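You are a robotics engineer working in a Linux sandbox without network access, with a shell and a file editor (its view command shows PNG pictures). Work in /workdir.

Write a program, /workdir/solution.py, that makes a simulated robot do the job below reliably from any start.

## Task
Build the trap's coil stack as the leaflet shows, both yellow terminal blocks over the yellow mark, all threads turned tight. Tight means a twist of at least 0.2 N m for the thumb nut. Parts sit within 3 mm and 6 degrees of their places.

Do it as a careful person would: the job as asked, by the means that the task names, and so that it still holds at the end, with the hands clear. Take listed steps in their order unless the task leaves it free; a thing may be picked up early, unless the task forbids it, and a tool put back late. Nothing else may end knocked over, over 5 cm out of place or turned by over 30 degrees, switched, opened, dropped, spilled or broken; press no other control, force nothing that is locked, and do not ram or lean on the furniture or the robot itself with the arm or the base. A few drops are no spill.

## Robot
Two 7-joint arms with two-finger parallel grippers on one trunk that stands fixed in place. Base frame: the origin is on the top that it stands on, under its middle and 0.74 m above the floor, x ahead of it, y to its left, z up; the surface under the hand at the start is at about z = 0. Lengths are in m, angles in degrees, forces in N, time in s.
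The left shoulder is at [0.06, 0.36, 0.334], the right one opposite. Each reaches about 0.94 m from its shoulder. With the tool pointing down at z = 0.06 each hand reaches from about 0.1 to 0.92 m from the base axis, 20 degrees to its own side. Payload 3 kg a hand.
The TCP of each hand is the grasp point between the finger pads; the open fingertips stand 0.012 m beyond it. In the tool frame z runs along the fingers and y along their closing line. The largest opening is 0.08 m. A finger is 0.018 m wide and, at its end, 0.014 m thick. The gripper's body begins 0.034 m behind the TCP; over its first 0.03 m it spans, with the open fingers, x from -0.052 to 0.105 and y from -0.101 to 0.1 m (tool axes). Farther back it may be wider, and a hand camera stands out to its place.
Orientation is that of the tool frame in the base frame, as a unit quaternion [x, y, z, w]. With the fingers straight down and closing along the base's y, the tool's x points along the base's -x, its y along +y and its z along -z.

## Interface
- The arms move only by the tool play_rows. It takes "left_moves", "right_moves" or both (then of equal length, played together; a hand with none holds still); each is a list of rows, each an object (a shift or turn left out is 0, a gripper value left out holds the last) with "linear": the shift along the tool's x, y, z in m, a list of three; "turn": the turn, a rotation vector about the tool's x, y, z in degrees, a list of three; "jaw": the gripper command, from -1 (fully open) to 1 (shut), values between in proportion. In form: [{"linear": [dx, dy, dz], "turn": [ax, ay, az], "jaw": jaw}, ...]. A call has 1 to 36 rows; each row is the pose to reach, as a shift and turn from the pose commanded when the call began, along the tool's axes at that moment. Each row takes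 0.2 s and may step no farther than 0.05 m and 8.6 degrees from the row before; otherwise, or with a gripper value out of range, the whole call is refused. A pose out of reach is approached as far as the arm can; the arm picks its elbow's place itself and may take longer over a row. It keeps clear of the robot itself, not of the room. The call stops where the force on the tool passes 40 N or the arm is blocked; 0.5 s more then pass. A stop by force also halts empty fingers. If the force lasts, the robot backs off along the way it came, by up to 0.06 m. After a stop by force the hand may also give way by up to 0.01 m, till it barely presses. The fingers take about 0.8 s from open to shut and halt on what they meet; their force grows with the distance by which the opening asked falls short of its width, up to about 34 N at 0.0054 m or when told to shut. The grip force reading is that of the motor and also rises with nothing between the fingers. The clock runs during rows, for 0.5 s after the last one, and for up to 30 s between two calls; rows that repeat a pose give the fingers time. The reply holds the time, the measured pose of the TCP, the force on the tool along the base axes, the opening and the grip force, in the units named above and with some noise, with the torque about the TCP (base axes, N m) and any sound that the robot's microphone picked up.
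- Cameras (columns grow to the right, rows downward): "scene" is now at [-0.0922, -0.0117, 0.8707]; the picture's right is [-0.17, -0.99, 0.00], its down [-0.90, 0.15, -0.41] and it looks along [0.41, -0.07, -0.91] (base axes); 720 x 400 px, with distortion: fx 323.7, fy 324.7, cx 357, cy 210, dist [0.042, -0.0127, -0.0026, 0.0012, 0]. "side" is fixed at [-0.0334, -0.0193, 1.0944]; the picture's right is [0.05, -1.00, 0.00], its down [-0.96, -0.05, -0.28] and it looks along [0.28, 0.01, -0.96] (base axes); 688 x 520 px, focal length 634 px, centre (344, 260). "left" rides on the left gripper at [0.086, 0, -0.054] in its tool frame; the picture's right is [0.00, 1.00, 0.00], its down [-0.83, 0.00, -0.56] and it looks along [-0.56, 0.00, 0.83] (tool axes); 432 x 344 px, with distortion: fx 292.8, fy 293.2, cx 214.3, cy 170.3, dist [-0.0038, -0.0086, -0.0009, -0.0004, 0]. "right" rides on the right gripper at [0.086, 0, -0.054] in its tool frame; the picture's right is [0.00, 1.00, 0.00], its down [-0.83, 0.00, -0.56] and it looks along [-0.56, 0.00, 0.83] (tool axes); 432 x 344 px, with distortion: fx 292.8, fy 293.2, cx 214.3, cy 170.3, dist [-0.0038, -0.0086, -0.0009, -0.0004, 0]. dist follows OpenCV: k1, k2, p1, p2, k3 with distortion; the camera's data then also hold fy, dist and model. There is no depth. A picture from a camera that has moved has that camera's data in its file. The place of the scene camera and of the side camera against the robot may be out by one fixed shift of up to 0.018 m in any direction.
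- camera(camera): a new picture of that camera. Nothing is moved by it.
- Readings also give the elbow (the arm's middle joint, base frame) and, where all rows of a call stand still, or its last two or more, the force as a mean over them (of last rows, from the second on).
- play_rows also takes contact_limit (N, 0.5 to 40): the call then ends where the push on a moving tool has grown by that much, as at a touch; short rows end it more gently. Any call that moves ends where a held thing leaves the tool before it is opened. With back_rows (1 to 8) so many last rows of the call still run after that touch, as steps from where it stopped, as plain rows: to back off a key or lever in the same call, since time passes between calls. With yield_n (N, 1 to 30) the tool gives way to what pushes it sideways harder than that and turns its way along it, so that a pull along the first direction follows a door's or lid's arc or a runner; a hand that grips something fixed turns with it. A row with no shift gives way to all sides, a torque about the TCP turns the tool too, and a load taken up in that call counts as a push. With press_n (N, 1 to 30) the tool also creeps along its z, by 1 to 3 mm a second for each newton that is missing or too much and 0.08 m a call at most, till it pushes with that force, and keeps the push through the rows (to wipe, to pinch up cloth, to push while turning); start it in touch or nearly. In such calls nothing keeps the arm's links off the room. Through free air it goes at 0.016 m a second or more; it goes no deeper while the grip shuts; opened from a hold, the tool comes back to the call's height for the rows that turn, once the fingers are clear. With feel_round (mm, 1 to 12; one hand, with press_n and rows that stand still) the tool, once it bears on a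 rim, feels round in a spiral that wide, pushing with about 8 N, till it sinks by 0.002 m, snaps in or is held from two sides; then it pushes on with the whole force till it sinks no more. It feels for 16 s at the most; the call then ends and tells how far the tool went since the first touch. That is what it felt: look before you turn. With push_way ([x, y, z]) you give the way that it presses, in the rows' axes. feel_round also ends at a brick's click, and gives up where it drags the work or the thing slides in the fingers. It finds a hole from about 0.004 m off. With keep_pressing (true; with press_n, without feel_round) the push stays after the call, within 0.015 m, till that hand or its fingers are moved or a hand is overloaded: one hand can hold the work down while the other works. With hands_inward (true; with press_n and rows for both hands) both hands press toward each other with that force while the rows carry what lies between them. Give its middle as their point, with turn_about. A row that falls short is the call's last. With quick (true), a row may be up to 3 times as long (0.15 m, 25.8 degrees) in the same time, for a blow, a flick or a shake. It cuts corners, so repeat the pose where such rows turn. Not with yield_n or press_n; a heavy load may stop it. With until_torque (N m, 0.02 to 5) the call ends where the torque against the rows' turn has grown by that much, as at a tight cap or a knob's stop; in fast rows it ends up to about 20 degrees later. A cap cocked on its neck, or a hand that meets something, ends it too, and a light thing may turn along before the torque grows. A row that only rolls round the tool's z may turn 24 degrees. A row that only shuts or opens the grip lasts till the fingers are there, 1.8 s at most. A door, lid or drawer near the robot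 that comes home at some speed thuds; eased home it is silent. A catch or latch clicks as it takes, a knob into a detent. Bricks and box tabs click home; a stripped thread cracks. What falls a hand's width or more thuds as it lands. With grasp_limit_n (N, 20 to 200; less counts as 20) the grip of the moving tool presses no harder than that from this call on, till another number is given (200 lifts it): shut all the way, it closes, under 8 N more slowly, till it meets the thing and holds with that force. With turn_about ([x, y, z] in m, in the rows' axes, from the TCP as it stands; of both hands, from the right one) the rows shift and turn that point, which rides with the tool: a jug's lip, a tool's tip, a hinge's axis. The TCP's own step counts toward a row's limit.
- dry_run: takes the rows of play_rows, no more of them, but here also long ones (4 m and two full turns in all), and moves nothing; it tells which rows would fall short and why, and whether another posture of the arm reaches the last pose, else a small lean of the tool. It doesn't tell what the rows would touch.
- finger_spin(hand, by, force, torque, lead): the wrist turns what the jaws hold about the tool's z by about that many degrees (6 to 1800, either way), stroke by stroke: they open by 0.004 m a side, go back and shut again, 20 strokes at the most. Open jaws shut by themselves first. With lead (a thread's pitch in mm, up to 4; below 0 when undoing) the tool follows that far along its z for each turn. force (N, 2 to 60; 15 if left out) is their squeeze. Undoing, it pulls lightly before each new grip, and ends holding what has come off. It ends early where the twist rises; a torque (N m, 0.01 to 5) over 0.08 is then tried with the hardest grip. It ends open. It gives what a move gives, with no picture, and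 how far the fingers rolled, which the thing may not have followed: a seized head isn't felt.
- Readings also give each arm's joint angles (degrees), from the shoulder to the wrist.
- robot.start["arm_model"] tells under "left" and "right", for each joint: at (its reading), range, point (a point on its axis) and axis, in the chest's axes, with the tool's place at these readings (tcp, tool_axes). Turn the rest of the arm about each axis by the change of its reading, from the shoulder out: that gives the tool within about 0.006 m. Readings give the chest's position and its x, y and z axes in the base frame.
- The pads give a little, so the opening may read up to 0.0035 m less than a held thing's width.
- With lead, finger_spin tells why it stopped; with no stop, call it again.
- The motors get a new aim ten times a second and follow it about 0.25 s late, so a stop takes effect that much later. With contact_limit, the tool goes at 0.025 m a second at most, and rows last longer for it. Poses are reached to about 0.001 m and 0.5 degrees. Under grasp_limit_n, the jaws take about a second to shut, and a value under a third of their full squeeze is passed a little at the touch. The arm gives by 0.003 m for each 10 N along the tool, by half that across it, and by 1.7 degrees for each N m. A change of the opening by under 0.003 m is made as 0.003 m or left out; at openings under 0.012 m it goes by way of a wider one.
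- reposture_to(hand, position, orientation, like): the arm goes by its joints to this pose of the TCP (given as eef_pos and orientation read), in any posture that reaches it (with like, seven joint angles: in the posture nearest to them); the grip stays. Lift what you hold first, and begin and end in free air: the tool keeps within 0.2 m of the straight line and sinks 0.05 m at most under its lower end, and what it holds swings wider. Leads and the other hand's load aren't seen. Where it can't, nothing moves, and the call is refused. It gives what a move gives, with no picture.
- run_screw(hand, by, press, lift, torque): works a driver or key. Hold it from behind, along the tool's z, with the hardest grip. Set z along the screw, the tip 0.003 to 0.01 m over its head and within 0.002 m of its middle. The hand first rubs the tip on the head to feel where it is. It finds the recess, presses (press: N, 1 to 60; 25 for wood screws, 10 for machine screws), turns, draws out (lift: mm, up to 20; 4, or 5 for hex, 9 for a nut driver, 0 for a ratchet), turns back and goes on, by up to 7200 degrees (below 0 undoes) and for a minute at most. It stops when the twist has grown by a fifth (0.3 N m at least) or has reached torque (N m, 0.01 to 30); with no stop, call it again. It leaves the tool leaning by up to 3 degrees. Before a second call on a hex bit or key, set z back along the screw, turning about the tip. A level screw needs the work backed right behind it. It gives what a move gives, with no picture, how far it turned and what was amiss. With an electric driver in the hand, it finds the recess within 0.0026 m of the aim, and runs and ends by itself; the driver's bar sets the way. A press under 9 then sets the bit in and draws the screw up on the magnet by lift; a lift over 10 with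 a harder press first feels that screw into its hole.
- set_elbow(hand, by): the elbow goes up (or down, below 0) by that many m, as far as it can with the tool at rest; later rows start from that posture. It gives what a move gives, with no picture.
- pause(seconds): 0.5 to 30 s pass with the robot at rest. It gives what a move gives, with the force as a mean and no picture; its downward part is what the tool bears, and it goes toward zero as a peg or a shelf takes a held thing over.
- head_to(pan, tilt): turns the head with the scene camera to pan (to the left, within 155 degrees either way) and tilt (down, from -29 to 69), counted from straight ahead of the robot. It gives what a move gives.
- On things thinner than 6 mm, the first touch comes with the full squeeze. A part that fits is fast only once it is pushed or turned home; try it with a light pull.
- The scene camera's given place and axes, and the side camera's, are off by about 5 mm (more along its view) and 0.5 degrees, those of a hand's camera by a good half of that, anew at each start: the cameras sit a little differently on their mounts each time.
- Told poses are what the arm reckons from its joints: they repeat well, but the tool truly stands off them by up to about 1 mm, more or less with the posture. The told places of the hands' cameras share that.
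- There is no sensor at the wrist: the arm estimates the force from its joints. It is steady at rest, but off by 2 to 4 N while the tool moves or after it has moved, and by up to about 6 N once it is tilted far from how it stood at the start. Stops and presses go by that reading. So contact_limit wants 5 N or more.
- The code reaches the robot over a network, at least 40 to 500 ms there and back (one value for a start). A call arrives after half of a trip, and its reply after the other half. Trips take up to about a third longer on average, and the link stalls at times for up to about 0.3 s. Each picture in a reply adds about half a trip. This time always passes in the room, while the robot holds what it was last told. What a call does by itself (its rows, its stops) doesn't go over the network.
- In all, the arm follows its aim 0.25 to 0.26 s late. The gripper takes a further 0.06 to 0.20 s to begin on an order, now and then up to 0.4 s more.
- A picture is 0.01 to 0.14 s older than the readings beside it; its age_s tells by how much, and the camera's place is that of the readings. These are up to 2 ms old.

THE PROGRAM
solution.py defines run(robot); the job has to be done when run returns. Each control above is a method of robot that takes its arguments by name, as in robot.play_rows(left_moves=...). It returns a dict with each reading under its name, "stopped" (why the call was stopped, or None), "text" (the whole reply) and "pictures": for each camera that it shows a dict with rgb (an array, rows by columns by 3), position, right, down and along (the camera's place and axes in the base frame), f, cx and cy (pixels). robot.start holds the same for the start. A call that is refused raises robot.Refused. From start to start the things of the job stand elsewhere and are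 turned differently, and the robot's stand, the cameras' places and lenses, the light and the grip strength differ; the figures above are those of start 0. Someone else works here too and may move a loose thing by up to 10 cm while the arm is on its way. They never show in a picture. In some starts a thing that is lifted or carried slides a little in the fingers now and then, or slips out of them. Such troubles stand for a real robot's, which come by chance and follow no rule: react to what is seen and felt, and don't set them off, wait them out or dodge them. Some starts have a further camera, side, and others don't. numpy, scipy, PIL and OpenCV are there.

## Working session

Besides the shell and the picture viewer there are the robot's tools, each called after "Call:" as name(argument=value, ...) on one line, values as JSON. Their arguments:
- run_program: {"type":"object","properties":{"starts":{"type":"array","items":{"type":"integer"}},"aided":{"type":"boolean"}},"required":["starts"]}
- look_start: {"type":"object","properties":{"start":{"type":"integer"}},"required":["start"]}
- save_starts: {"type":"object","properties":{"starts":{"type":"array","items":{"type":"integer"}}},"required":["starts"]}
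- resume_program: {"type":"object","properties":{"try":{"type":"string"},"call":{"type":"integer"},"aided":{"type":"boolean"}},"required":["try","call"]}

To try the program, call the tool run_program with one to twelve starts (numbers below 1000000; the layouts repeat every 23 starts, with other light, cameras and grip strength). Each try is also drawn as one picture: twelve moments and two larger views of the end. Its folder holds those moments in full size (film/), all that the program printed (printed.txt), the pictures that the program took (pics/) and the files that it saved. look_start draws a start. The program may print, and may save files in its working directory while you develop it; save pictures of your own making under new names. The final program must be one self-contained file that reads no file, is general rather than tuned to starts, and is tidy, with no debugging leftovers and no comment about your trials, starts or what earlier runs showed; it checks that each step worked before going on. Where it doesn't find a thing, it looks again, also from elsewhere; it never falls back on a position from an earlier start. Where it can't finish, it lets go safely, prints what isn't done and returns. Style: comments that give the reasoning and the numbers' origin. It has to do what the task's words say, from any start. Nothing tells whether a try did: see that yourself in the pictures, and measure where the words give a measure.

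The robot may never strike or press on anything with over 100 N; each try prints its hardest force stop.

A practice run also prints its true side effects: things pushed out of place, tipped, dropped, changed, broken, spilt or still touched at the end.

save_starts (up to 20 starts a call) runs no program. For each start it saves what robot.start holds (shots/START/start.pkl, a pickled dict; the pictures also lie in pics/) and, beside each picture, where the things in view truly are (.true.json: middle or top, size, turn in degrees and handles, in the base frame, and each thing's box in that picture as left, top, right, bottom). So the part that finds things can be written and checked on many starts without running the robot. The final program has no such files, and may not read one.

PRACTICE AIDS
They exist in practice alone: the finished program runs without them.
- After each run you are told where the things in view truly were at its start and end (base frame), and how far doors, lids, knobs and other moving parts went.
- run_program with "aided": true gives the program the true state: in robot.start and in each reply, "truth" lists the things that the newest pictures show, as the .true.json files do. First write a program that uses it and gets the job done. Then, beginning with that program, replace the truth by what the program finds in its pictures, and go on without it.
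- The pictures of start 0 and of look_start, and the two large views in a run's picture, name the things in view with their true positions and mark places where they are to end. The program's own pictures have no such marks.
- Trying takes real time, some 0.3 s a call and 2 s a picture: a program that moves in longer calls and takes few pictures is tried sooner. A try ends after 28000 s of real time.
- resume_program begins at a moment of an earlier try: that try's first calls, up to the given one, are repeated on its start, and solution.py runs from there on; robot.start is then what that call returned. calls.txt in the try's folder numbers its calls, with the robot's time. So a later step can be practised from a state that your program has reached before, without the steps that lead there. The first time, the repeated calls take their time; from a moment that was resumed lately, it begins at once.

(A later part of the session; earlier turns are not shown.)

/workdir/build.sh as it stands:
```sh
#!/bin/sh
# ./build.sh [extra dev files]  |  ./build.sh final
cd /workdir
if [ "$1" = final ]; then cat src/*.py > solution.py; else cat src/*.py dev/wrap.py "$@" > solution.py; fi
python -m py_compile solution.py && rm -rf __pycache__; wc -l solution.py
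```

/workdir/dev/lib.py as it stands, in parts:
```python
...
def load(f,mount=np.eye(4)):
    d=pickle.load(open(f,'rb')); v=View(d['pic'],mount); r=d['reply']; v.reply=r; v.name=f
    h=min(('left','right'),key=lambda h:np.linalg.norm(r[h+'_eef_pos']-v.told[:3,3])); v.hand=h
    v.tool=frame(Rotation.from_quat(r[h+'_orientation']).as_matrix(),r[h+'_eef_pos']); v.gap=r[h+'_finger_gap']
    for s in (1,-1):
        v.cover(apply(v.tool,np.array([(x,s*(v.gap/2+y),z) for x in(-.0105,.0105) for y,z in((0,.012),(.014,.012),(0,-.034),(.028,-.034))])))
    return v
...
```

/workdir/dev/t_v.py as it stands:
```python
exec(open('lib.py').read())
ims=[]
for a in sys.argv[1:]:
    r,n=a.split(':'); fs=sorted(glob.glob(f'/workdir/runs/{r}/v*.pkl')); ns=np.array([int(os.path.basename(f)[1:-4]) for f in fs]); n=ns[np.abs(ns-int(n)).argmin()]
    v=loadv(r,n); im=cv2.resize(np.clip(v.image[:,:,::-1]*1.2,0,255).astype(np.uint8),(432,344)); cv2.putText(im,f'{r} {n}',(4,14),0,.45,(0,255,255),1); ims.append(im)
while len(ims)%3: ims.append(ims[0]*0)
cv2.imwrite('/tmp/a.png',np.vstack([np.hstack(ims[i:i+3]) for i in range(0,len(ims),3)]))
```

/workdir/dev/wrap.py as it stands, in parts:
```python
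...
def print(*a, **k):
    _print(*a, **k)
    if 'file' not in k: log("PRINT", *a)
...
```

View /workdir/runs/026_start239/film.png

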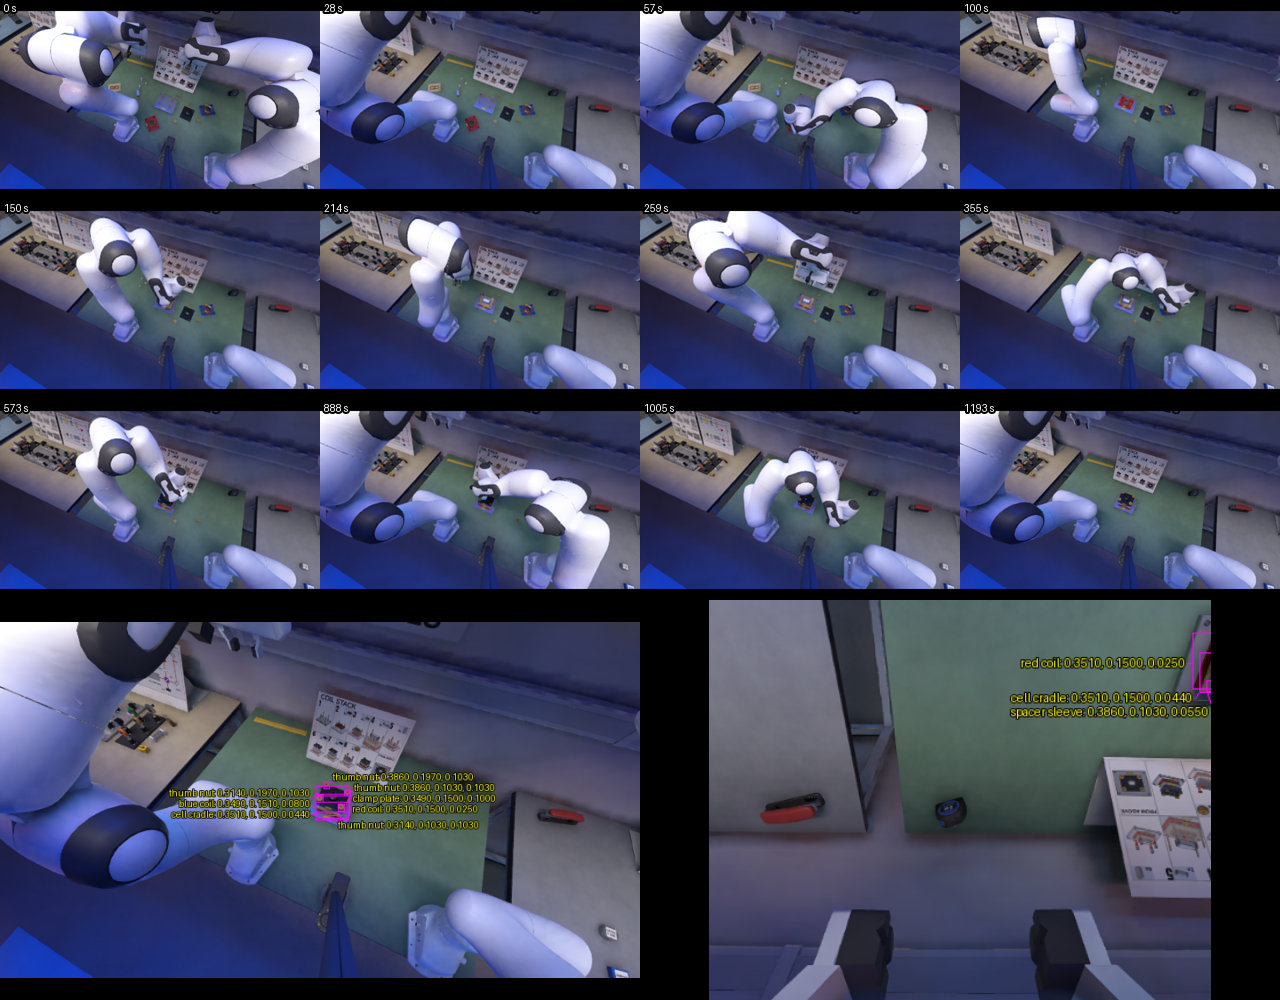

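View /workdir/runs/026_start246/film.png

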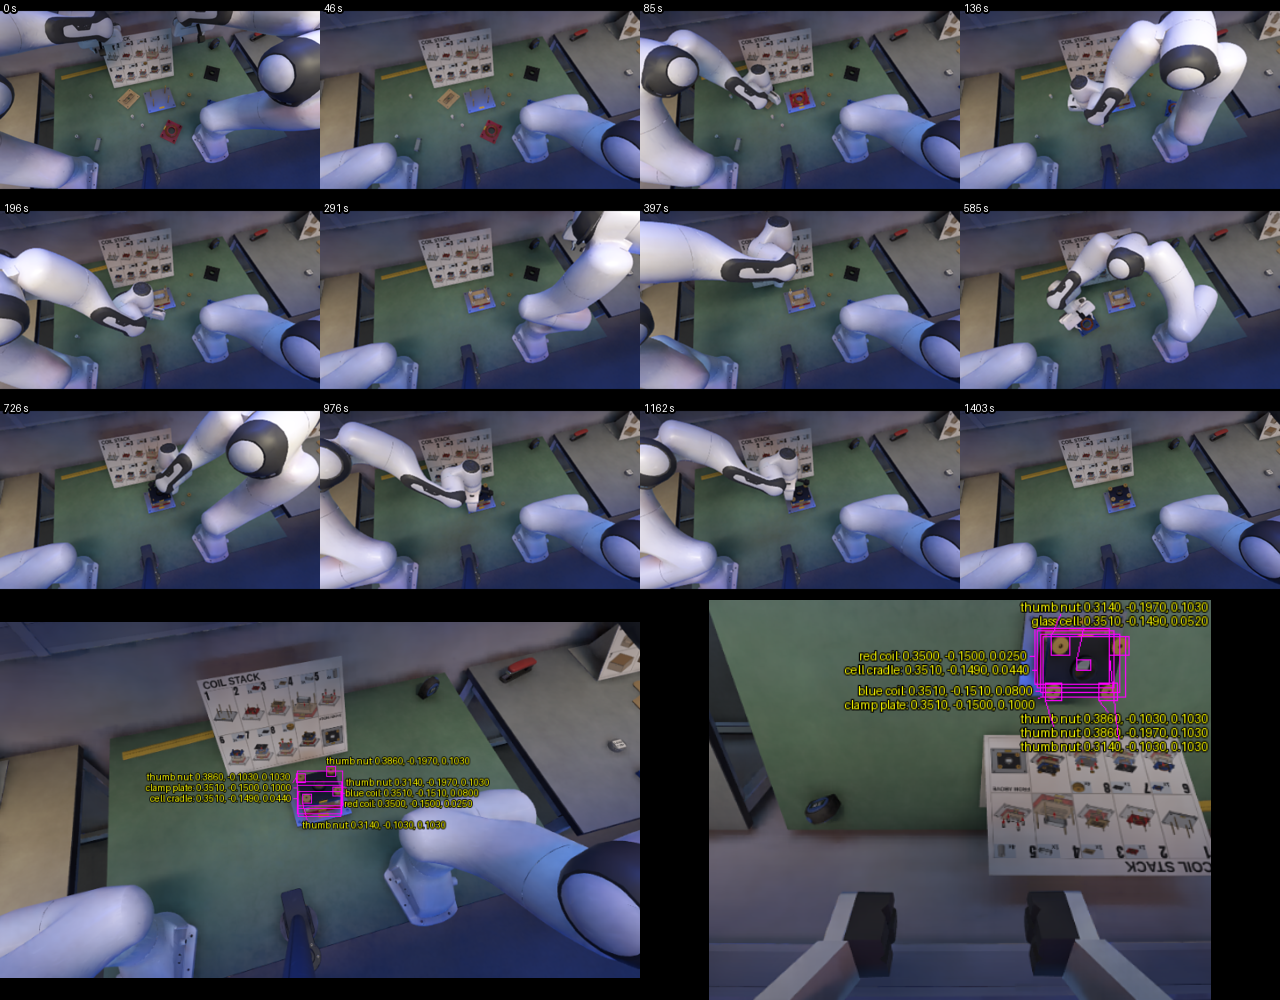

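```bash
cd /workdir; ls runs/026_start239 runs/026_start239/film; ls runs/026_start239/pics | wc -l; head -5 runs/026_start239/calls.txt | cut -c1-250; grep -c finger_spin runs/026_start*/calls.txt
```

```text
runs/026_start239:
calls.txt
film
film.png
pics
printed.txt
solution.py

runs/026_start239/film:
00_0s.png
01_28s.png
02_57s.png
03_100s.png
04_150s.png
05_214s.png
06_259s.png
07_355s.png
08_573s.png
09_888s.png
10_1005s.png
11_1193s.png
148
1 0.2 s camera
2 5.0 s reposture_to
3 7.8 s reposture_to
4 8.1 s camera
5 13.4 s reposture_to
runs/026_start230/calls.txt:13
runs/026_start233/calls.txt:12
runs/026_start235/calls.txt:12
runs/026_start237/calls.txt:12
runs/026_start239/calls.txt:12
runs/026_start242/calls.txt:12
runs/026_start244/calls.txt:13
runs/026_start246/calls.txt:12
runs/026_start249/calls.txt:12
runs/026_start250/calls.txt:11
runs/026_start251/calls.txt:12
runs/026_start252/calls.txt:12
```

```bash
cd /workdir; ls runs/026_start239/pics | grep png | tr '\n' ' '; python - <<'EOF'
import glob,json,numpy as np
for f in sorted(glob.glob('/workdir/runs/026_start239/pics/*.json')):
    d=json.load(open(f)); 
    p=d.get('position') or d.get('pos')
    if p and np.hypot(p[0]-.35,p[1]-.15)<.2: print(f.split('/')[-1],np.round(p,2),end=' | ')
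EOF
```

```text
000_left.png 000_right.png 000_scene.png 000_side.png 001_scene.png 005_scene.png 008_left.png 010_left.png 013_left.png 017_right.png 020_right.png 023_right.png 026_right.png 036_right.png 044_right.png 052_left.png 066_left.png 073_left.png 080_left.png 089_left.png 099_left.png 102_left.png 110_left.png 117_left.png 119_left.png 127_left.png 134_left.png 137_left.png 146_left.png 153_left.png 155_scene.png 157_left.png 159_left.png 161_left.png 164_left.png 166_left.png 168_left.png 172_right.png 174_right.png 176_right.png 178_right.png 182_right.png 184_right.png 186_scene.png 188_left.png 190_left.png 192_left.png 194_left.png 197_left.png 199_left.png 208_left.png 214_left.png 217_left.png 225_left.png 231_left.png 236_left.png 244_left.png 251_left.png 254_left.png 262_left.png 279_left.png 284_right.png 292_right.png 307_right.png 310_right.png 320_right.png 323_right.png 332_right.png 335_right.png 344_right.png 359_right.png 364_left.png 372_left.png 387_left.png 000_right.json [0.47 0.07 0.36] | 008_left.json [0.33 0.16 0.35] | 010_left.json [0.35 0.17 0.28] | 013_left.json [0.46 0.09 0.28] | 017_right.json [0.42 0.02 0.32] | 020_right.json [0.41 0.25 0.25] | 023_right.json [0.22 0.15 0.28] | 026_right.json [0.19 0.12 0.14] | 036_right.json [0.44 0.15 0.2 ] | 044_right.json [0.43 0.15 0.2 ] | 066_left.json [0.35 0.24 0.2 ] | 073_left.json [0.35 0.24 0.2 ] | 089_left.json [0.35 0.22 0.23] | 099_left.json [0.35 0.23 0.23] | 110_left.json [0.46 0.15 0.21] | 117_left.json [0.46 0.15 0.21] | 127_left.json [0.45 0.26 0.21] | 134_left.json [0.45 0.26 0.21] | 146_left.json [0.39 0.24 0.21] | 153_left.json [0.39 0.24 0.21] | 159_left.json [0.42 0.33 0.32] | 161_left.json [0.4  0.15 0.32] | 164_left.json [0.31 0.15 0.36] | 166_left.json [0.25 0.03 0.32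] | 172_right.json [0.24 0.06 0.32] | 208_left.json [0.27 0.13 0.25] | 214_left.json [0.27 0.13 0.25] | 225_left.json [0.26 0.15 0.2 ] | 231_left.json [0.26 0.15 0.2 ] | 236_left.json [0.29 0.02 0.14] | 244_left.json [0.27 0.11 0.2 ] | 251_left.json [0.27 0.11 0.2 ] | 254_left.json [0.38 0.01 0.14] | 262_left.json [0.32 0.17 0.2 ] | 279_left.json [0.47 0.07 0.2 ] | 292_right.json [0.37 0.14 0.2 ] | 307_right.json [0.23 0.23 0.2 ] | 310_right.json [0.39 0.05 0.14] | 320_right.json [0.37 0.   0.24] | 323_right.json [0.39 0.04 0.14] | 332_right.json [0.37 0.   0.24] | 344_right.json [0.44 0.26 0.2 ] | 359_right.json [0.33 0.14 0.2 ] | 372_left.json [0.37 0.17 0.2 ] | 387_left.json [0.34 0.18 0.2 ] | 
```

```bash
cd /workdir; python - <<'EOF'
import cv2,numpy as np
ims=[cv2.imread(f'runs/026_start239/pics/{n}.png') for n in ('208_left','214_left','231_left','251_left','320_right','387_left')]
ims=[np.clip(i*1.5,0,255).astype(np.uint8) for i in ims]
cv2.imwrite('/tmp/a.png',np.vstack([np.hstack(ims[:3]),np.hstack(ims[3:])]))
EOF
```

```text
(no output)
```

View /tmp/a.png

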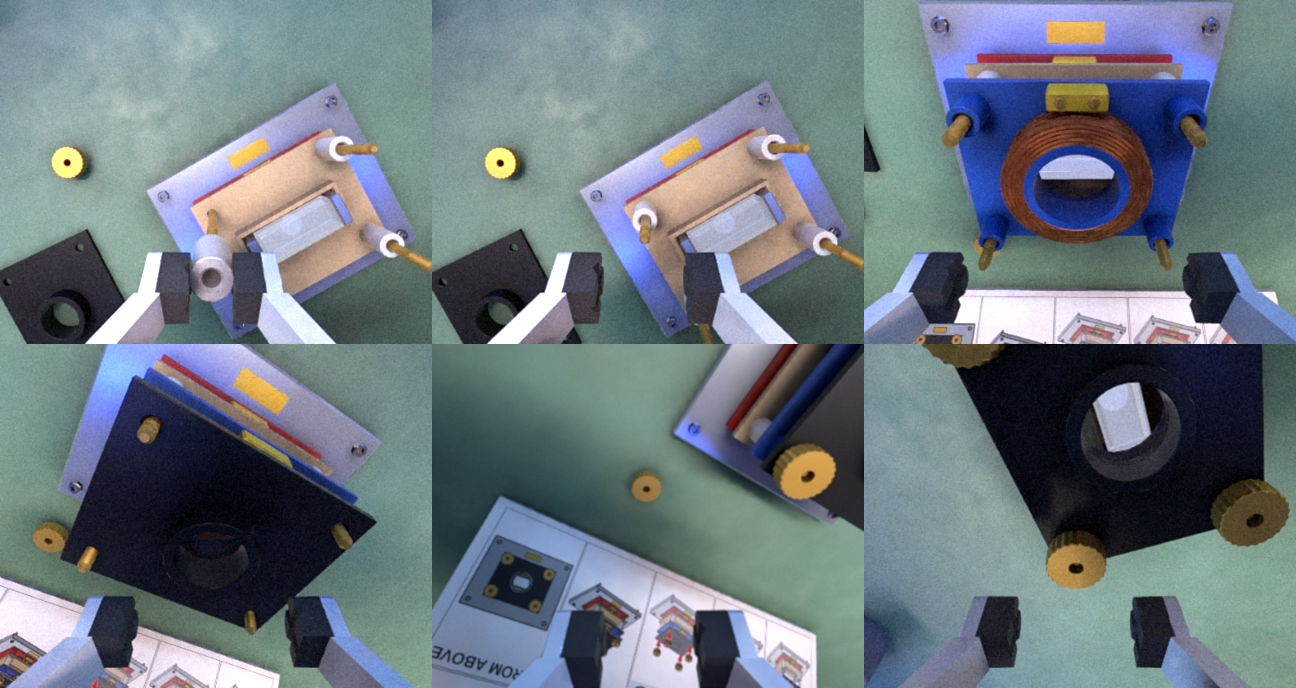

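```bash
cd /workdir; cp solution.py dev/final_026.txt; ./build.sh
```

```text
1972 solution.py
```

Call:
run_program(starts=[461,462,463,464,466,468,470,471,473,475,477,478])

```text
start 461: the program ran to its end; ended at 1179 s after 353 calls; force stops 0; side effects: none; picture: runs/027_start461/film.png
truly, at the start (base frame, m): red coil middle [0.378, 0.259, 0.011], turned -27.0 degrees; blue coil middle [0.502, -0.258, 0.011], turned 85.0 degrees; cell cradle middle [0.151, 0.054, 0.008], turned -107.0 degrees; glass cell middle [0.49, 0.412, 0.011], turned -120.0 degrees; clamp plate middle [0.17, -0.167, 0.01], turned 20.0 degrees; spacer sleeve middle [0.507, 0.17, 0.014], turned -79.0 degrees; spacer sleeve middle [0.275, 0.322, 0.014], turned 120.0 degrees; spacer sleeve middle [0.298, 0.389, 0.014], turned -172.0 degrees; spacer sleeve middle [0.359, 0.486, 0.014], turned -129.0 degrees; thumb nut middle [0.299, -0.074, 0.008], turned 156.0 degrees; thumb nut middle [0.342, -0.307, 0.008], turned 14.0 degrees; thumb nut middle [0.172, -0.343, 0.008], turned 174.0 degrees; thumb nut middle [0.384, -0.378, 0.008], turned -140.0 degrees; leaflet middle [0.644, 0.046, 0.133], turned -94.0 degrees; ruler middle [0.7, 0.5, 0.002], turned -86.0 degrees
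truly, at the end (base frame, m): red coil middle [0.349, 0.05, 0.025], turned -90.0 degrees; blue coil middle [0.35, 0.05, 0.08], turned -90.0 degrees; cell cradle middle [0.35, 0.049, 0.044], turned -90.0 degrees; glass cell middle [0.35, 0.049, 0.052], turned 90.0 degrees; clamp plate middle [0.35, 0.05, 0.1], turned 90.0 degrees; spacer sleeve middle [0.386, 0.003, 0.055], turned -127.0 degrees; spacer sleeve middle [0.386, 0.097, 0.055], turned 116.0 degrees; spacer sleeve middle [0.314, 0.097, 0.055], turned -141.0 degrees; spacer sleeve middle [0.314, 0.003, 0.055], turned 80.0 degrees; thumb nut middle [0.314, 0.097, 0.103], turned 164.0 degrees; thumb nut middle [0.386, 0.003, 0.103], turned 0.0 degrees; thumb nut middle [0.314, 0.003, 0.103], turned -148.0 degrees; thumb nut middle [0.386, 0.097, 0.103], turned -118.0 degrees
truly, parts that move: stapler arm turns from 0 (shut) to 9 (open) degrees: -0 at the start, -0 to -0 on the way, -0 at the end
Trying again: the red coil is not where it was.
Trying again: the red coil is not where it was.
Trying again: no way was found for the right arm.
Trying again: no way was found for the right arm.
Trying again: no way was found for the right arm.
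Trying again: the thumb nut needs another grip.
The stack is built and its four nuts are tight.
end t=1179 real=1650

start 462: the program ran to its end; ended at 1178 s after 349 calls; force stops 0; side effects: none; picture: runs/027_start462/film.png
truly, at the start (base frame, m): red coil middle [0.149, 0.107, 0.011], turned 170.0 degrees; blue coil middle [0.459, -0.137, 0.011], turned -17.0 degrees; cell cradle middle [0.397, 0.385, 0.008], turned -78.0 degrees; glass cell middle [0.466, 0.556, 0.011], turned -150.0 degrees; clamp plate middle [0.289, -0.078, 0.01], turned -84.0 degrees; spacer sleeve middle [0.243, 0.45, 0.014], turned 143.0 degrees; spacer sleeve middle [0.287, 0.284, 0.014], turned -151.0 degrees; spacer sleeve middle [0.547, 0.56, 0.014], turned 125.0 degrees; thumb nut middle [0.404, -0.249, 0.008], turned 171.0 degrees; thumb nut middle [0.155, -0.06, 0.008], turned 131.0 degrees; thumb nut middle [0.212, -0.196, 0.008], turned 166.0 degrees; thumb nut middle [0.269, 0.025, 0.008], turned 136.0 degrees; leaflet middle [0.664, 0.149, 0.133], turned -90.0 degrees
truly, at the end (base frame, m): red coil middle [0.351, 0.15, 0.025], turned -90.0 degrees; blue coil middle [0.35, 0.151, 0.08], turned -90.0 degrees; cell cradle middle [0.35, 0.149, 0.044], turned 90.0 degrees; glass cell middle [0.35, 0.149, 0.052], turned 90.0 degrees; clamp plate middle [0.351, 0.151, 0.1], turned -90.0 degrees; spacer sleeve middle [0.386, 0.197, 0.055], turned 111.0 degrees; spacer sleeve middle [0.314, 0.197, 0.055], turned 89.0 degrees; spacer sleeve middle [0.386, 0.104, 0.055], turned 6.0 degrees; thumb nut middle [0.386, 0.103, 0.103], turned 94.0 degrees; thumb nut middle [0.314, 0.103, 0.103], turned -146.0 degrees; thumb nut middle [0.386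, 0.197, 0.103], turned 98.0 degrees; thumb nut middle [0.314, 0.197, 0.103], turned -180.0 degrees
Trying again: the cell cradle slipped out of the fingers.
Trying again: the cell cradle slipped out of the fingers.
Trying again: the glass cell slipped out of the fingers.
Trying again: the thumb nut slipped out of the fingers.
The stack is built and its four nuts are tight.
end t=1178 real=1678

start 463: the program ran to its end; ended at 1210 s after 328 calls; force stops 0; side effects: none; picture: runs/027_start463/film.png
truly, at the start (base frame, m): red coil middle [0.22, 0.214, 0.011], turned 135.0 degrees; blue coil middle [0.373, -0.353, 0.011], turned -23.0 degrees; cell cradle middle [0.43, 0.123, 0.008], turned 98.0 degrees; glass cell middle [0.068, 0.222, 0.011], turned 153.0 degrees; clamp plate middle [0.209, -0.295, 0.01], turned 72.0 degrees; spacer sleeve middle [0.341, 0.275, 0.014], turned 153.0 degrees; spacer sleeve middle [0.288, 0.077, 0.014], turned -115.0 degrees; spacer sleeve middle [0.147, -0.07, 0.014], turned 102.0 degrees; spacer sleeve middle [0.213, 0.078, 0.014], turned -124.0 degrees; thumb nut middle [0.493, -0.406, 0.008], turned 37.0 degrees; thumb nut middle [0.202, -0.511, 0.008], turned 61.0 degrees; thumb nut middle [0.266, -0.457, 0.008], turned -122.0 degrees; thumb nut middle [0.432, -0.233, 0.008], turned 157.0 degrees; leaflet middle [0.61, -0.107, 0.133], turned -88.0 degrees; ruler middle [0.65, 0.35, 0.002], turned -86.0 degrees
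truly, at the end (base frame, m): red coil middle [0.301, -0.101, 0.025], turned -90.0 degrees; blue coil middle [0.301, -0.1, 0.08], turned -90.0 degrees; cell cradle middle [0.3, -0.101, 0.044], turned 90.0 degrees; glass cell middle [0.301, -0.101, 0.052], turned 90.0 degrees; clamp plate middle [0.3, -0.1, 0.1], turned 90.0 degrees; spacer sleeve middle [0.336, -0.053, 0.055], turned -178.0 degrees; spacer sleeve middle [0.264, -0.148, 0.055], turned 142.0 degrees; spacer sleeve middle [0.336, -0.148, 0.055], turned 161.0 degrees; spacer sleeve middle [0.264, -0.053, 0.055], turned -139.0 degrees; thumb nut middle [0.264, -0.053, 0.103], turned 131.0 degrees; thumb nut middle [0.264, -0.147, 0.103], turned -33.0 degrees; thumb nut middle [0.336, -0.053, 0.103], turned 70.0 degrees; thumb nut middle [0.336, -0.147, 0.103], turned 121.0 degrees
Trying again: the glass cell is not where it was.
The stack is built and its four nuts are tight.
end t=1210 real=1695

start 464: the program ran to its end; ended at 1912 s after 652 calls; force stops 0; side effects: none; picture: runs/027_start464/film.png
truly, at the start (base frame, m): red coil middle [0.142, -0.054, 0.011], turned -81.0 degrees; blue coil middle [0.422, -0.293, 0.011], turned -166.0 degrees; cell cradle middle [0.431, 0.173, 0.008], turned -171.0 degrees; glass cell middle [0.558, 0.279, 0.011], turned -158.0 degrees; clamp plate middle [0.529, -0.484, 0.01], turned -137.0 degrees; spacer sleeve middle [0.417, 0.084, 0.014], turned 32.0 degrees; spacer sleeve middle [0.369, 0.36, 0.014], turned 127.0 degrees; spacer sleeve middle [0.228, 0.366, 0.014], turned -21.0 degrees; spacer sleeve middle [0.291, 0.092, 0.014], turned -21.0 degrees; thumb nut middle [0.245, -0.211, 0.008], turned 1.0 degrees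; thumb nut middle [0.282, -0.453, 0.008], turned -83.0 degrees; thumb nut middle [0.295, -0.199, 0.008], turned 153.0 degrees; thumb nut middle [0.234, -0.483, 0.008], turned 86.0 degrees; leaflet middle [0.641, -0.106, 0.133], turned -88.0 degrees; tape measure middle [0.69, -0.58, 0.033], turned -70.0 degrees; ruler middle [0.7, 0.4, 0.002], turned -86.0 degrees
truly, at the end (base frame, m): red coil middle [0.35, -0.049, 0.025], turned -90.0 degrees; blue coil middle [0.422, -0.293, 0.011], turned -166.0 degrees; cell cradle middle [0.349, -0.024, 0.077], turned -86.0 degrees; glass cell middle [0.558, 0.279, 0.011], turned -158.0 degrees; clamp plate middle [0.529, -0.484, 0.01], turned -137.0 degrees; spacer sleeve middle [0.417, 0.084, 0.014], turned 32.0 degrees; spacer sleeve middle [0.369, 0.36, 0.014], turned 127.0 degrees; spacer sleeve middle [0.228, 0.366, 0.014], turned -21.0 degrees; spacer sleeve middle [0.291, 0.092, 0.014], turned -21.0 degrees; thumb nut middle [0.245, -0.211, 0.008], turned 1.0 degrees; thumb nut middle [0.282, -0.453, 0.008], turned -83.0 degrees; thumb nut middle [0.295, -0.199, 0.008], turned 153.0 degrees; thumb nut middle [0.234, -0.483, 0.008], turned 86.0 degrees
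Trying again: the cell cradle slipped out of the fingers.
Trying again: the cell cradle is not where it was.
Trying again: the cell cradle is not where it was.
Trying again: the cell cradle is not where it was.
Trying again: the cell cradle is not where it was.
Trying again: neither arm can reach the cell cradle.
Trying again: the cell cradle is not where it was.
Trying again: neither arm can reach the cell cradle.
Trying again: the cell cradle is not where it was.
Trying again: the cell cradle is not where it was.
Trying again: the cell cradle is not where it was.
Trying again: the cell cradle is not where it was.
Trying again: the cell cradle is not where it was.
Trying again: the cell cradle is not where it was.
Trying again: the cell cradle is not where it was.
Trying again: the cell cradle is not where it was.
Trying again: the cell cradle is not where it was.
Trying again: the cell cradle is not where it was.
Trying again: neither arm can reach the cell cradle.
Trying again: neither arm can reach the cell cradle.
Trying again: neither arm can reach the cell cradle.
Trying again: the cell cradle is not where it was.
Trying again: the cell cradle is not where it was.
Giving up: the cell cradle could not be put on.
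Not put on: cell cradle, glass cell, spacer sleeve, spacer sleeve, spacer sleeve, spacer sleeve, blue coil, clamp plate, thumb nut, thumb nut, thumb nut, thumb nut.
end t=1912 real=2686

start 466: the program ran to its end; ended at 1118 s after 292 calls; force stops 0; side effects: none; picture: runs/027_start466/film.png
truly, at the start (base frame, m): red coil middle [0.216, 0.258, 0.011], turned -101.0 degrees; blue coil middle [0.46, -0.216, 0.011], turned -56.0 degrees; cell cradle middle [0.357, 0.352, 0.008], turned -98.0 degrees; glass cell middle [0.535, 0.417, 0.011], turned 158.0 degrees; clamp plate middle [0.12, -0.143, 0.01], turned -27.0 degrees; spacer sleeve middle [0.327, 0.189, 0.014], turned -159.0 degrees; spacer sleeve middle [0.219, 0.439, 0.014], turned 151.0 degrees; spacer sleeve middle [0.215, 0.392, 0.014], turned 73.0 degrees; spacer sleeve middle [0.302, 0.448, 0.014], turned 141.0 degrees; thumb nut middle [0.344, -0.249, 0.008], turned 166.0 degrees; thumb nut middle [0.286, -0.156, 0.008], turned -90.0 degrees; thumb nut middle [0.16, -0.028, 0.008], turned 47.0 degrees; thumb nut middle [0.208, -0.36, 0.008], turned 95.0 degrees; leaflet middle [0.597, 0.109, 0.133], turned -91.0 degrees
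truly, at the end (base frame, m): red coil middle [0.351, 0.05, 0.025], turned -90.0 degrees; blue coil middle [0.351, 0.05, 0.08], turned -90.0 degrees; cell cradle middle [0.35, 0.049, 0.044], turned -90.0 degrees; glass cell middle [0.35, 0.049, 0.052], turned 89.0 degrees; clamp plate middle [0.349, 0.05, 0.1], turned 90.0 degrees; spacer sleeve middle [0.386, 0.003, 0.055], turned 156.0 degrees; spacer sleeve middle [0.314, 0.003, 0.055], turned 150.0 degrees; spacer sleeve middle [0.314, 0.096, 0.055], turned 118.0 degrees; spacer sleeve middle [0.386, 0.097, 0.055], turned 113.0 degrees; thumb nut middle [0.386, 0.003, 0.103], turned 88.0 degrees; thumb nut middle [0.314, 0.097, 0.103], turned -117.0 degrees; thumb nut middle [0.386, 0.097, 0.103], turned 36.0 degrees; thumb nut middle [0.314, 0.003, 0.103], turned 102.0 degrees
Trying again: the spacer sleeve is not where it was.
The stack is built and its four nuts are tight.
end t=1118 real=1559

start 468: the program ran to its end; ended at 1220 s after 312 calls; force stops 0; side effects: none; picture: runs/027_start468/film.png
truly, at the start (base frame, m): red coil middle [0.184, -0.227, 0.011], turned -60.0 degrees; blue coil middle [0.392, -0.459, 0.011], turned 22.0 degrees; cell cradle middle [0.154, -0.017, 0.008], turned -179.0 degrees; glass cell middle [0.214, 0.309, 0.011], turned -25.0 degrees; clamp plate middle [0.204, -0.457, 0.01], turned 131.0 degrees; spacer sleeve middle [0.289, 0.3, 0.014], turned -10.0 degrees; spacer sleeve middle [0.454, -0.047, 0.014], turned -125.0 degrees; spacer sleeve middle [0.367, -0.006, 0.014], turned 107.0 degrees; spacer sleeve middle [0.278, -0.032, 0.014], turned 57.0 degrees; thumb nut middle [0.506, -0.417, 0.008], turned -109.0 degrees; thumb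 nut middle [0.179, -0.613, 0.008], turned 111.0 degrees; thumb nut middle [0.27, -0.625, 0.008], turned -61.0 degrees; thumb nut middle [0.323, -0.312, 0.008], turned 164.0 degrees; leaflet middle [0.646, -0.115, 0.133], turned -94.0 degrees
truly, at the end (base frame, m): red coil middle [0.35, -0.15, 0.025], turned -90.0 degrees; blue coil middle [0.35, -0.15, 0.08], turned -90.0 degrees; cell cradle middle [0.351, -0.149, 0.044], turned -90.0 degrees; glass cell middle [0.351, -0.149, 0.052], turned -90.0 degrees; clamp plate middle [0.35, -0.15, 0.1], turned -90.0 degrees; spacer sleeve middle [0.386, -0.197, 0.055], turned -115.0 degrees; spacer sleeve middle [0.314, -0.197, 0.055], turned -142.0 degrees; spacer sleeve middle [0.386, -0.103, 0.055], turned 77.0 degrees; spacer sleeve middle [0.314, -0.102, 0.055], turned 72.0 degrees; thumb nut middle [0.386, -0.197, 0.103], turned -45.0 degrees; thumb nut middle [0.314, -0.197, 0.103], turned -151.0 degrees; thumb nut middle [0.386, -0.103, 0.103], turned 29.0 degrees; thumb nut middle [0.314, -0.103, 0.103], turned 177.0 degrees
Trying again: the jaws shut to 0 mm, which is not a spacer sleeve.
The stack is built and its four nuts are tight.
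end t=1220 real=1745

start 470: the program ran to its end; ended at 1146 s after 321 calls; force stops 0; side effects: none; picture: runs/027_start470/film.png
truly, at the start (base frame, m): red coil middle [0.251, 0.322, 0.011], turned 125.0 degrees; blue coil middle [0.187, 0.099, 0.011], turned -73.0 degrees; cell cradle middle [0.415, 0.417, 0.008], turned -16.0 degrees; glass cell middle [0.358, 0.544, 0.011], turned -179.0 degrees; clamp plate middle [0.057, -0.192, 0.01], turned -166.0 degrees; spacer sleeve middle [0.44, 0.662, 0.014], turned 129.0 degrees; spacer sleeve middle [0.255, 0.5, 0.014], turned 118.0 degrees; spacer sleeve middle [0.458, 0.323, 0.014], turned -150.0 degrees; spacer sleeve middle [0.425, 0.542, 0.014], turned -151.0 degrees; thumb nut middle [0.41, 0.021, 0.008], turned 10.0 degrees; thumb nut middle [0.385, -0.098, 0.008], turned -12.0 degrees; thumb nut middle [0.418, -0.178, 0.008], turned -139.0 degrees; thumb nut middle [0.549, -0.193, 0.008], turned 132.0 degrees; leaflet middle [0.624, 0.183, 0.133], turned -87.0 degrees; ruler middle [0.7, 0.6, 0.002], turned -86.0 degrees
truly, at the end (base frame, m): red coil middle [0.351, 0.15, 0.025], turned -90.0 degrees; blue coil middle [0.349, 0.15, 0.08], turned -90.0 degrees; cell cradle middle [0.35, 0.15, 0.044], turned -90.0 degrees; glass cell middle [0.35, 0.15, 0.052], turned 91.0 degrees; clamp plate middle [0.351, 0.151, 0.1], turned 90.0 degrees; spacer sleeve middle [0.386, 0.103, 0.055], turned 23.0 degrees; spacer sleeve middle [0.313, 0.103, 0.055], turned 73.0 degrees; spacer sleeve middle [0.314, 0.197, 0.055], turned -133.0 degrees; spacer sleeve middle [0.386, 0.197, 0.055], turned 95.0 degrees; thumb nut middle [0.314, 0.103, 0.103], turned -61.0 degrees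; thumb nut middle [0.386, 0.103, 0.103], turned -59.0 degrees; thumb nut middle [0.314, 0.197, 0.103], turned -138.0 degrees; thumb nut middle [0.386, 0.197, 0.103], turned 162.0 degrees
Trying again: the glass cell cannot go on as it is held.
Trying again: the clamp plate is not where it was.
The stack is built and its four nuts are tight.
end t=1146 real=1640

start 471: the program ran to its end; ended at 1201 s after 349 calls; force stops 0; side effects: none; picture: runs/027_start471/film.png
truly, at the start (base frame, m): red coil middle [0.075, 0.186, 0.011], turned 141.0 degrees; blue coil middle [0.342, -0.374, 0.011], turned -41.0 degrees; cell cradle middle [0.409, 0.226, 0.008], turned -57.0 degrees; glass cell middle [0.287, 0.38, 0.011], turned -144.0 degrees; clamp plate middle [0.162, 0.023, 0.01], turned 2.0 degrees; spacer sleeve middle [0.457, 0.006, 0.014], turned -43.0 degrees; spacer sleeve middle [0.301, 0.128, 0.014], turned 58.0 degrees; spacer sleeve middle [0.32, 0.083, 0.014], turned 87.0 degrees; spacer sleeve middle [0.256, 0.105, 0.014], turned -148.0 degrees; thumb nut middle [0.178, -0.134, 0.008], turned -33.0 degrees; thumb nut middle [0.167, -0.369, 0.008], turned 101.0 degrees; thumb nut middle [0.327, -0.208, 0.008], turned 152.0 degrees; leaflet middle [0.624, -0.022, 0.133], turned -94.0 degrees; ruler middle [0.7, 0.4, 0.002], turned -86.0 degrees
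truly, at the end (base frame, m): red coil middle [0.35, -0.05, 0.025], turned -90.0 degrees; blue coil middle [0.351, -0.05, 0.08], turned -90.0 degrees; cell cradle middle [0.35, -0.049, 0.044], turned -90.0 degrees; glass cell middle [0.35, -0.049, 0.052], turned 90.0 degrees; clamp plate middle [0.35, -0.05, 0.1], turned 90.0 degrees; spacer sleeve middle [0.314, -0.097, 0.055], turned -28.0 degrees; spacer sleeve middle [0.386, -0.003, 0.055], turned 8.0 degrees; spacer sleeve middle [0.314, -0.003, 0.055], turned 50.0 degrees; spacer sleeve middle [0.386, -0.097, 0.055], turned 165.0 degrees; thumb nut middle [0.386, -0.097, 0.103], turned 9.0 degrees; thumb nut middle [0.314, -0.097, 0.103], turned -49.0 degrees; thumb nut middle [0.386, -0.003, 0.103], turned -34.0 degrees; thumb nut middle [0.314, -0.003, 0.103], turned 152.0 degrees
The stack is built and its four nuts are tight.
end t=1201 real=1647

start 473: the program ran to its end; ended at 1206 s after 372 calls; force stops 0; side effects: none; picture: runs/027_start473/film.png
truly, at the start (base frame, m): red coil middle [0.099, 0.164, 0.011], turned 24.0 degrees; blue coil middle [0.477, -0.362, 0.011], turned -175.0 degrees; cell cradle middle [0.35, 0.193, 0.008], turned -99.0 degrees; glass cell middle [0.343, 0.362, 0.011], turned 53.0 degrees; clamp plate middle [0.133, -0.146, 0.01], turned 166.0 degrees; spacer sleeve middle [0.177, 0.48, 0.014], turned -56.0 degrees; spacer sleeve middle [0.23, 0.076, 0.014], turned 45.0 degrees; spacer sleeve middle [0.243, 0.006, 0.014], turned 13.0 degrees; spacer sleeve middle [0.514, 0.313, 0.014], turned 63.0 degrees; thumb nut middle [0.266, -0.263, 0.008], turned -142.0 degrees; thumb nut middle [0.337, -0.213, 0.008], turned -65.0 degrees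; thumb nut middle [0.213, -0.333, 0.008], turned -68.0 degrees; thumb nut middle [0.346, -0.338, 0.008], turned -162.0 degrees; leaflet middle [0.58, -0.052, 0.133], turned -98.0 degrees
truly, at the end (base frame, m): red coil middle [0.349, -0.05, 0.025], turned -90.0 degrees; blue coil middle [0.35, -0.049, 0.08], turned -90.0 degrees; cell cradle middle [0.35, -0.049, 0.044], turned -90.0 degrees; glass cell middle [0.35, -0.05, 0.052], turned 90.0 degrees; clamp plate middle [0.349, -0.05, 0.1], turned -90.0 degrees; spacer sleeve middle [0.314, -0.097, 0.055], turned 23.0 degrees; spacer sleeve middle [0.386, -0.097, 0.055], turned 38.0 degrees; spacer sleeve middle [0.314, -0.003, 0.055], turned 8.0 degrees; spacer sleeve middle [0.386, -0.002, 0.055], turned 6.0 degrees; thumb nut middle [0.386, -0.003, 0.103], turned -139.0 degrees; thumb nut middle [0.314, -0.003, 0.103], turned -48.0 degrees; thumb nut middle [0.314, -0.097, 0.103], turned -106.0 degrees; thumb nut middle [0.386, -0.097, 0.103], turned 132.0 degrees
Trying again: the spacer sleeve slipped out of the fingers.
Trying again: no way was found for the left arm.
Trying again: no way was found for the left arm.
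Trying again: no way was found for the left arm.
Trying again: no way was found for the left arm.
Trying again: no way was found for the left arm.
The stack is built and its four nuts are tight.
end t=1206 real=1756

start 475: the program ran to its end; ended at 1118 s after 306 calls; force stops 0; side effects: none; picture: runs/027_start475/film.png
truly, at the start (base frame, m): red coil middle [0.266, 0.568, 0.011], turned 133.0 degrees; blue coil middle [0.141, -0.013, 0.011], turned 7.0 degrees; cell cradle middle [0.432, 0.34, 0.008], turned 103.0 degrees; glass cell middle [0.417, 0.613, 0.011], turned 66.0 degrees; clamp plate middle [0.155, 0.189, 0.01], turned -123.0 degrees; spacer sleeve middle [0.206, 0.311, 0.014], turned -23.0 degrees; spacer sleeve middle [0.407, 0.499, 0.014], turned 11.0 degrees; spacer sleeve middle [0.328, 0.282, 0.014], turned -39.0 degrees; spacer sleeve middle [0.462, 0.477, 0.014], turned 0.0 degrees; thumb nut middle [0.517, -0.237, 0.008], turned -49.0 degrees; thumb nut middle [0.255, 0.005, 0.008], turned -97.0 degrees; thumb nut middle [0.269, -0.096, 0.008], turned -163.0 degrees; thumb nut middle [0.498, -0.037, 0.008], turned -81.0 degrees; leaflet middle [0.66, 0.085, 0.133], turned -89.0 degrees; ruler middle [0.7, 0.6, 0.002], turned -86.0 degrees
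truly, at the end (base frame, m): red coil middle [0.351, 0.15, 0.025], turned -90.0 degrees; blue coil middle [0.349, 0.15, 0.08], turned -90.0 degrees; cell cradle middle [0.35, 0.149, 0.044], turned 90.0 degrees; glass cell middle [0.35, 0.15, 0.052], turned -90.0 degrees; clamp plate middle [0.35, 0.15, 0.1], turned -90.0 degrees; spacer sleeve middle [0.314, 0.103, 0.055], turned 8.0 degrees; spacer sleeve middle [0.314, 0.197, 0.055], turned -68.0 degrees; spacer sleeve middle [0.386, 0.197, 0.055], turned -69.0 degrees; spacer sleeve middle [0.386, 0.103, 0.055], turned -17.0 degrees; thumb nut middle [0.386, 0.103, 0.103], turned -65.0 degrees; thumb nut middle [0.386, 0.197, 0.103], turned -147.0 degrees; thumb nut middle [0.314, 0.103, 0.103], turned 56.0 degrees; thumb nut middle [0.314, 0.197, 0.103], turned -81.0 degrees
Trying again: the spacer sleeve is not where it was.
The stack is built and its four nuts are tight.
end t=1118 real=1587

start 477: the program ran to its end; ended at 1312 s after 378 calls; force stops 0; side effects: none; picture: runs/027_start477/film.png
truly, at the start (base frame, m): red coil middle [0.163, -0.04, 0.011], turned -133.0 degrees; blue coil middle [0.4, -0.15, 0.011], turned 67.0 degrees; cell cradle middle [0.337, 0.292, 0.008], turned 63.0 degrees; glass cell middle [0.361, 0.536, 0.011], turned 96.0 degrees; clamp plate middle [0.42, -0.311, 0.01], turned -94.0 degrees; spacer sleeve middle [0.248, 0.416, 0.014], turned -178.0 degrees; spacer sleeve middle [0.519, 0.448, 0.014], turned -77.0 degrees; spacer sleeve middle [0.483, 0.381, 0.014], turned 44.0 degrees; spacer sleeve middle [0.183, 0.441, 0.014], turned -15.0 degrees; thumb nut middle [0.389, -0.489, 0.008], turned 51.0 degrees; thumb nut middle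 [0.214, -0.198, 0.008], turned 103.0 degrees; thumb nut middle [0.29, -0.108, 0.008], turned -100.0 degrees; thumb nut middle [0.204, -0.273, 0.008], turned 61.0 degrees; leaflet middle [0.644, 0.03, 0.133], turned -95.0 degrees; ruler middle [0.7, 0.5, 0.002], turned -86.0 degrees; tape measure middle [0.69, -0.48, 0.033], turned -70.0 degrees
truly, at the end (base frame, m): red coil middle [0.35, 0.05, 0.025], turned -90.0 degrees; blue coil middle [0.35, 0.05, 0.08], turned -90.0 degrees; cell cradle middle [0.35, 0.049, 0.044], turned -90.0 degrees; glass cell middle [0.35, 0.049, 0.052], turned -91.0 degrees; clamp plate middle [0.35, 0.05, 0.1], turned -90.0 degrees; spacer sleeve middle [0.386, 0.097, 0.055], turned -130.0 degrees; spacer sleeve middle [0.386, 0.003, 0.055], turned 180.0 degrees; spacer sleeve middle [0.314, 0.097, 0.055], turned -72.0 degrees; spacer sleeve middle [0.314, 0.002, 0.055], turned -131.0 degrees; thumb nut middle [0.386, 0.097, 0.103], turned 53.0 degrees; thumb nut middle [0.314, 0.097, 0.103], turned 167.0 degrees; thumb nut middle [0.386, 0.003, 0.103], turned -104.0 degrees; thumb nut middle [0.314, 0.003, 0.103], turned 177.0 degrees
Trying again: the thumb nut slipped out of the fingers.
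Trying again: the thumb nut slipped out of the fingers.
Trying again: the thumb nut is not where it was.
Trying again: the thumb nut is not where it was.
Trying again: the thumb nut is not where it was.
Trying again: the thumb nut is not where it was.
Trying again: the thumb nut is not where it was.
Trying again: the thumb nut is not where it was.
The stack is built and its four nuts are tight.
end t=1312 real=1872

start 478: the program ran to its end; ended at 1180 s after 312 calls; force stops 0; side effects: none; picture: runs/027_start478/film.png
truly, at the start (base frame, m): red coil middle [0.382, 0.058, 0.011], turned -12.0 degrees; blue coil middle [0.556, -0.498, 0.011], turned -103.0 degrees; cell cradle middle [0.508, 0.229, 0.008], turned 3.0 degrees; glass cell middle [0.106, 0.229, 0.011], turned 120.0 degrees; clamp plate middle [0.235, -0.323, 0.01], turned -58.0 degrees; spacer sleeve middle [0.391, 0.228, 0.014], turned 155.0 degrees; spacer sleeve middle [0.179, 0.026, 0.014], turned -159.0 degrees; spacer sleeve middle [0.258, 0.173, 0.014], turned -89.0 degrees; spacer sleeve middle [0.487, -0.013, 0.014], turned -66.0 degrees; thumb nut middle [0.48, -0.383, 0.008], turned -144.0 degrees; thumb nut middle [0.349, -0.476, 0.008], turned 65.0 degrees; thumb nut middle [0.393, -0.383, 0.008], turned 1.0 degrees; leaflet middle [0.66, -0.132, 0.133], turned -91.0 degrees
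truly, at the end (base frame, m): red coil middle [0.35, -0.151, 0.025], turned -90.0 degrees; blue coil middle [0.349, -0.15, 0.08], turned -90.0 degrees; cell cradle middle [0.351, -0.149, 0.044], turned -90.0 degrees; glass cell middle [0.35, -0.148, 0.052], turned 90.0 degrees; clamp plate middle [0.351, -0.15, 0.1], turned -90.0 degrees; spacer sleeve middle [0.314, -0.196, 0.055], turned 156.0 degrees; spacer sleeve middle [0.315, -0.103, 0.055], turned 155.0 degrees; spacer sleeve middle [0.386, -0.197, 0.055], turned -100.0 degrees; spacer sleeve middle [0.386, -0.103, 0.055], turned -52.0 degrees; thumb nut middle [0.386, -0.197, 0.103], turned -92.0 degrees; thumb nut middle [0.386, -0.103, 0.103], turned 114.0 degrees; thumb nut middle [0.314, -0.197, 0.103], turned 155.0 degrees; thumb nut middle [0.314, -0.103, 0.103], turned 87.0 degrees
Trying again: the jaws shut to 0 mm, which is not a cell cradle.
The stack is built and its four nuts are tight.
end t=1180 real=1595
```

```bash
cd /workdir; n=$(grep -n "slipped" runs/027_start464/log.txt | head -1 | cut -d: -f1); sed -n "$((n-14)),$((n+32))p" runs/027_start464/log.txt | sed 's/F=\[[^]]*\]//; s/q=\[[^]]*\]//' | cut -c1-170
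```

```text
[  88.5|   164] #35 play_r l  p=[348.8 -49.5 145.9]  gap=46.0/0.0   
[  88.5|   164]   route (0.0s) 3 postures
[  89.7|   166] #36 repost l  p=[348.6 -49.6 226.2]  gap=46.0/0.1 dq=0.3   
[  91.5|   168] #37 repost l  p=[433.1 171.3  88.7]  gap=46.0/0.0 dq=0.1   
[  91.5|   169] #38 camera left
[  91.5|   172]   note (2.3s) cradle 429.9,172.7,9 m0.64; sleeve 414.2,83.2,0 m0.57
[  94.8|   174] #39 play_r l  p=[429.9 172.5  53. ]  gap=46.0/0.0   
[  97.7|   177] #40 play_r l {'contact_limit': 7} p=[430.1 172.6  18. ]  gap=46.0/0.0   
[  98.9|   179] #41 play_r l {'grasp_limit_n': 200} p=[430.1 172.5  18.5]  gap=31.0/24.0   
[ 100.2|   181] #42 play_r l  p=[429.7 173.   88.2]  gap=31.0/24.3   
[ 100.2|   181]   choose_entry (0.0s) cost 1.79 turn 180 drop 0.002
[ 100.2|   181]   route (0.0s) 3 postures
[ 101.8|   184] #43 repost l  p=[429.8 173.4 169. ]  gap=31.0/24.5 dq=2.2   
[ 105.3|   189] #44 repost l  p=[359.5 -35.3 151.7]  gap=0.0/15.4 dq=8.0   stopped: the held thing left the tool
[ 105.3|   189] PRINT Trying again: the cell cradle slipped out of the fingers.
[ 106.6|   190] #45 play_r l  p=[359.6 -35.1 151.5]  gap=30.0/0.1   
[ 106.6|   192] #46 camera left
[ 106.6|   192]   refine check_base [ 0.39  0.07  0.37  0.   -0.    0.11] share 0.71
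[ 106.6|   192]   refine sits [ 0.55 -0.86  1.72 -0.01 -0.23  0.17] share 0.26
[ 111.2|   196] #47 repost l  p=[349.6 -50.9 151.1]  gap=30.0/0.0 dq=0.6   
[ 111.2|   197] #48 camera left
[ 111.2|   197]   refine check_base [-0.2   0.06  1.   -0.    0.   -0.  ] share 0.76
[ 111.2|   198]   refine sits [-1.62  0.23 -2.18  0.4   0.39 -0.13] share 0.32
[ 116.2|   202] #49 repost l  p=[351.1 -48.4 150.9]  gap=30.0/0.0 dq=1.8   
[ 116.2|   204] #50 camera left
[ 116.2|   204]   refine check_base [ 0.5   0.09  0.62  0.    0.   -0.  ] share 0.81
[ 116.2|   204]   refine sits [-0.25 -0.38  2.04 -0.02 -0.25  0.21] share 0.28
[ 118.2|   206] #51 repost l  p=[378.1  -1.4 187.1]  gap=30.0/0.0 dq=0.4   
[ 118.2|   207] #52 camera left
[ 118.2|   211]   note (4.0s) nut 294.5,-198.2,-0 m0.53; sleeve 290.2,92.5,-0 m0.36
[ 123.4|   215] #53 repost l  p=[378.1  -1.5 186.9]  gap=30.0/0.0 dq=0.4   
[ 123.4|   216] #54 camera left
[ 123.4|   223]   note (7.1s) nut 294.6,-198.5,-0 m0.54; sleeve 290.3,92.4,-0 m0.34
[ 131.8|   230] #55 repost l  p=[321.  -36.4 186.4]  gap=30.0/0.1 dq=16.1   
[ 131.8|   232] #56 camera left
[ 131.8|   238]   note (6.2s) cradle(s11 z29) 360.3,-21.0,98 m0.28; sleeve 291.3,93.4,-0 m0.64; sleeve 417.3,85.3,0 m0.59; nut 292.6,-189.4,0 m0.29
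[ 131.8|   238]   choose_pick (0.1s) left cell cradle at [359.11 -20.02] tilt 15  cost 3.26
[ 138.8|   243] #57 play_r l  p=[321.1 -36.4 186.3]  gap=46.0/0.0   
[ 141.5|   246] #58 repost l  p=[369.1 -36.5 131.8]  gap=46.0/0.1 dq=0.3   
[ 141.5|   247] #59 camera left
[ 141.5|   253]   note (6.1s) sleeve 417.1,84.7,-0 m0.63
[ 141.5|   253] PRINT Trying again: the cell cradle is not where it was.
[ 147.5|   257] #60 play_r l  p=[368.9 -36.9 158. ]  gap=46.0/0.1   
[ 147.5|   259] #61 camera left
[ 147.5|   259]   refine check_base [ 0.4  -0.1   0.07 -0.   -0.    0.03] share 0.77
[ 147.5|   259]   refine sits [-0.2  -0.82 -1.19 -0.13 -0.02  1.59] share 0.31
[ 153.0|   264] #62 repost l  p=[351.5 -50.6 150.8]  gap=46.0/0.1 dq=2.2   
```

```bash
cd /workdir/dev; python t_v.py 027_start464:46 027_start464:48 027_start464:50 027_start464:52 027_start464:56 027_start464:59
```

```text
(no output)
```

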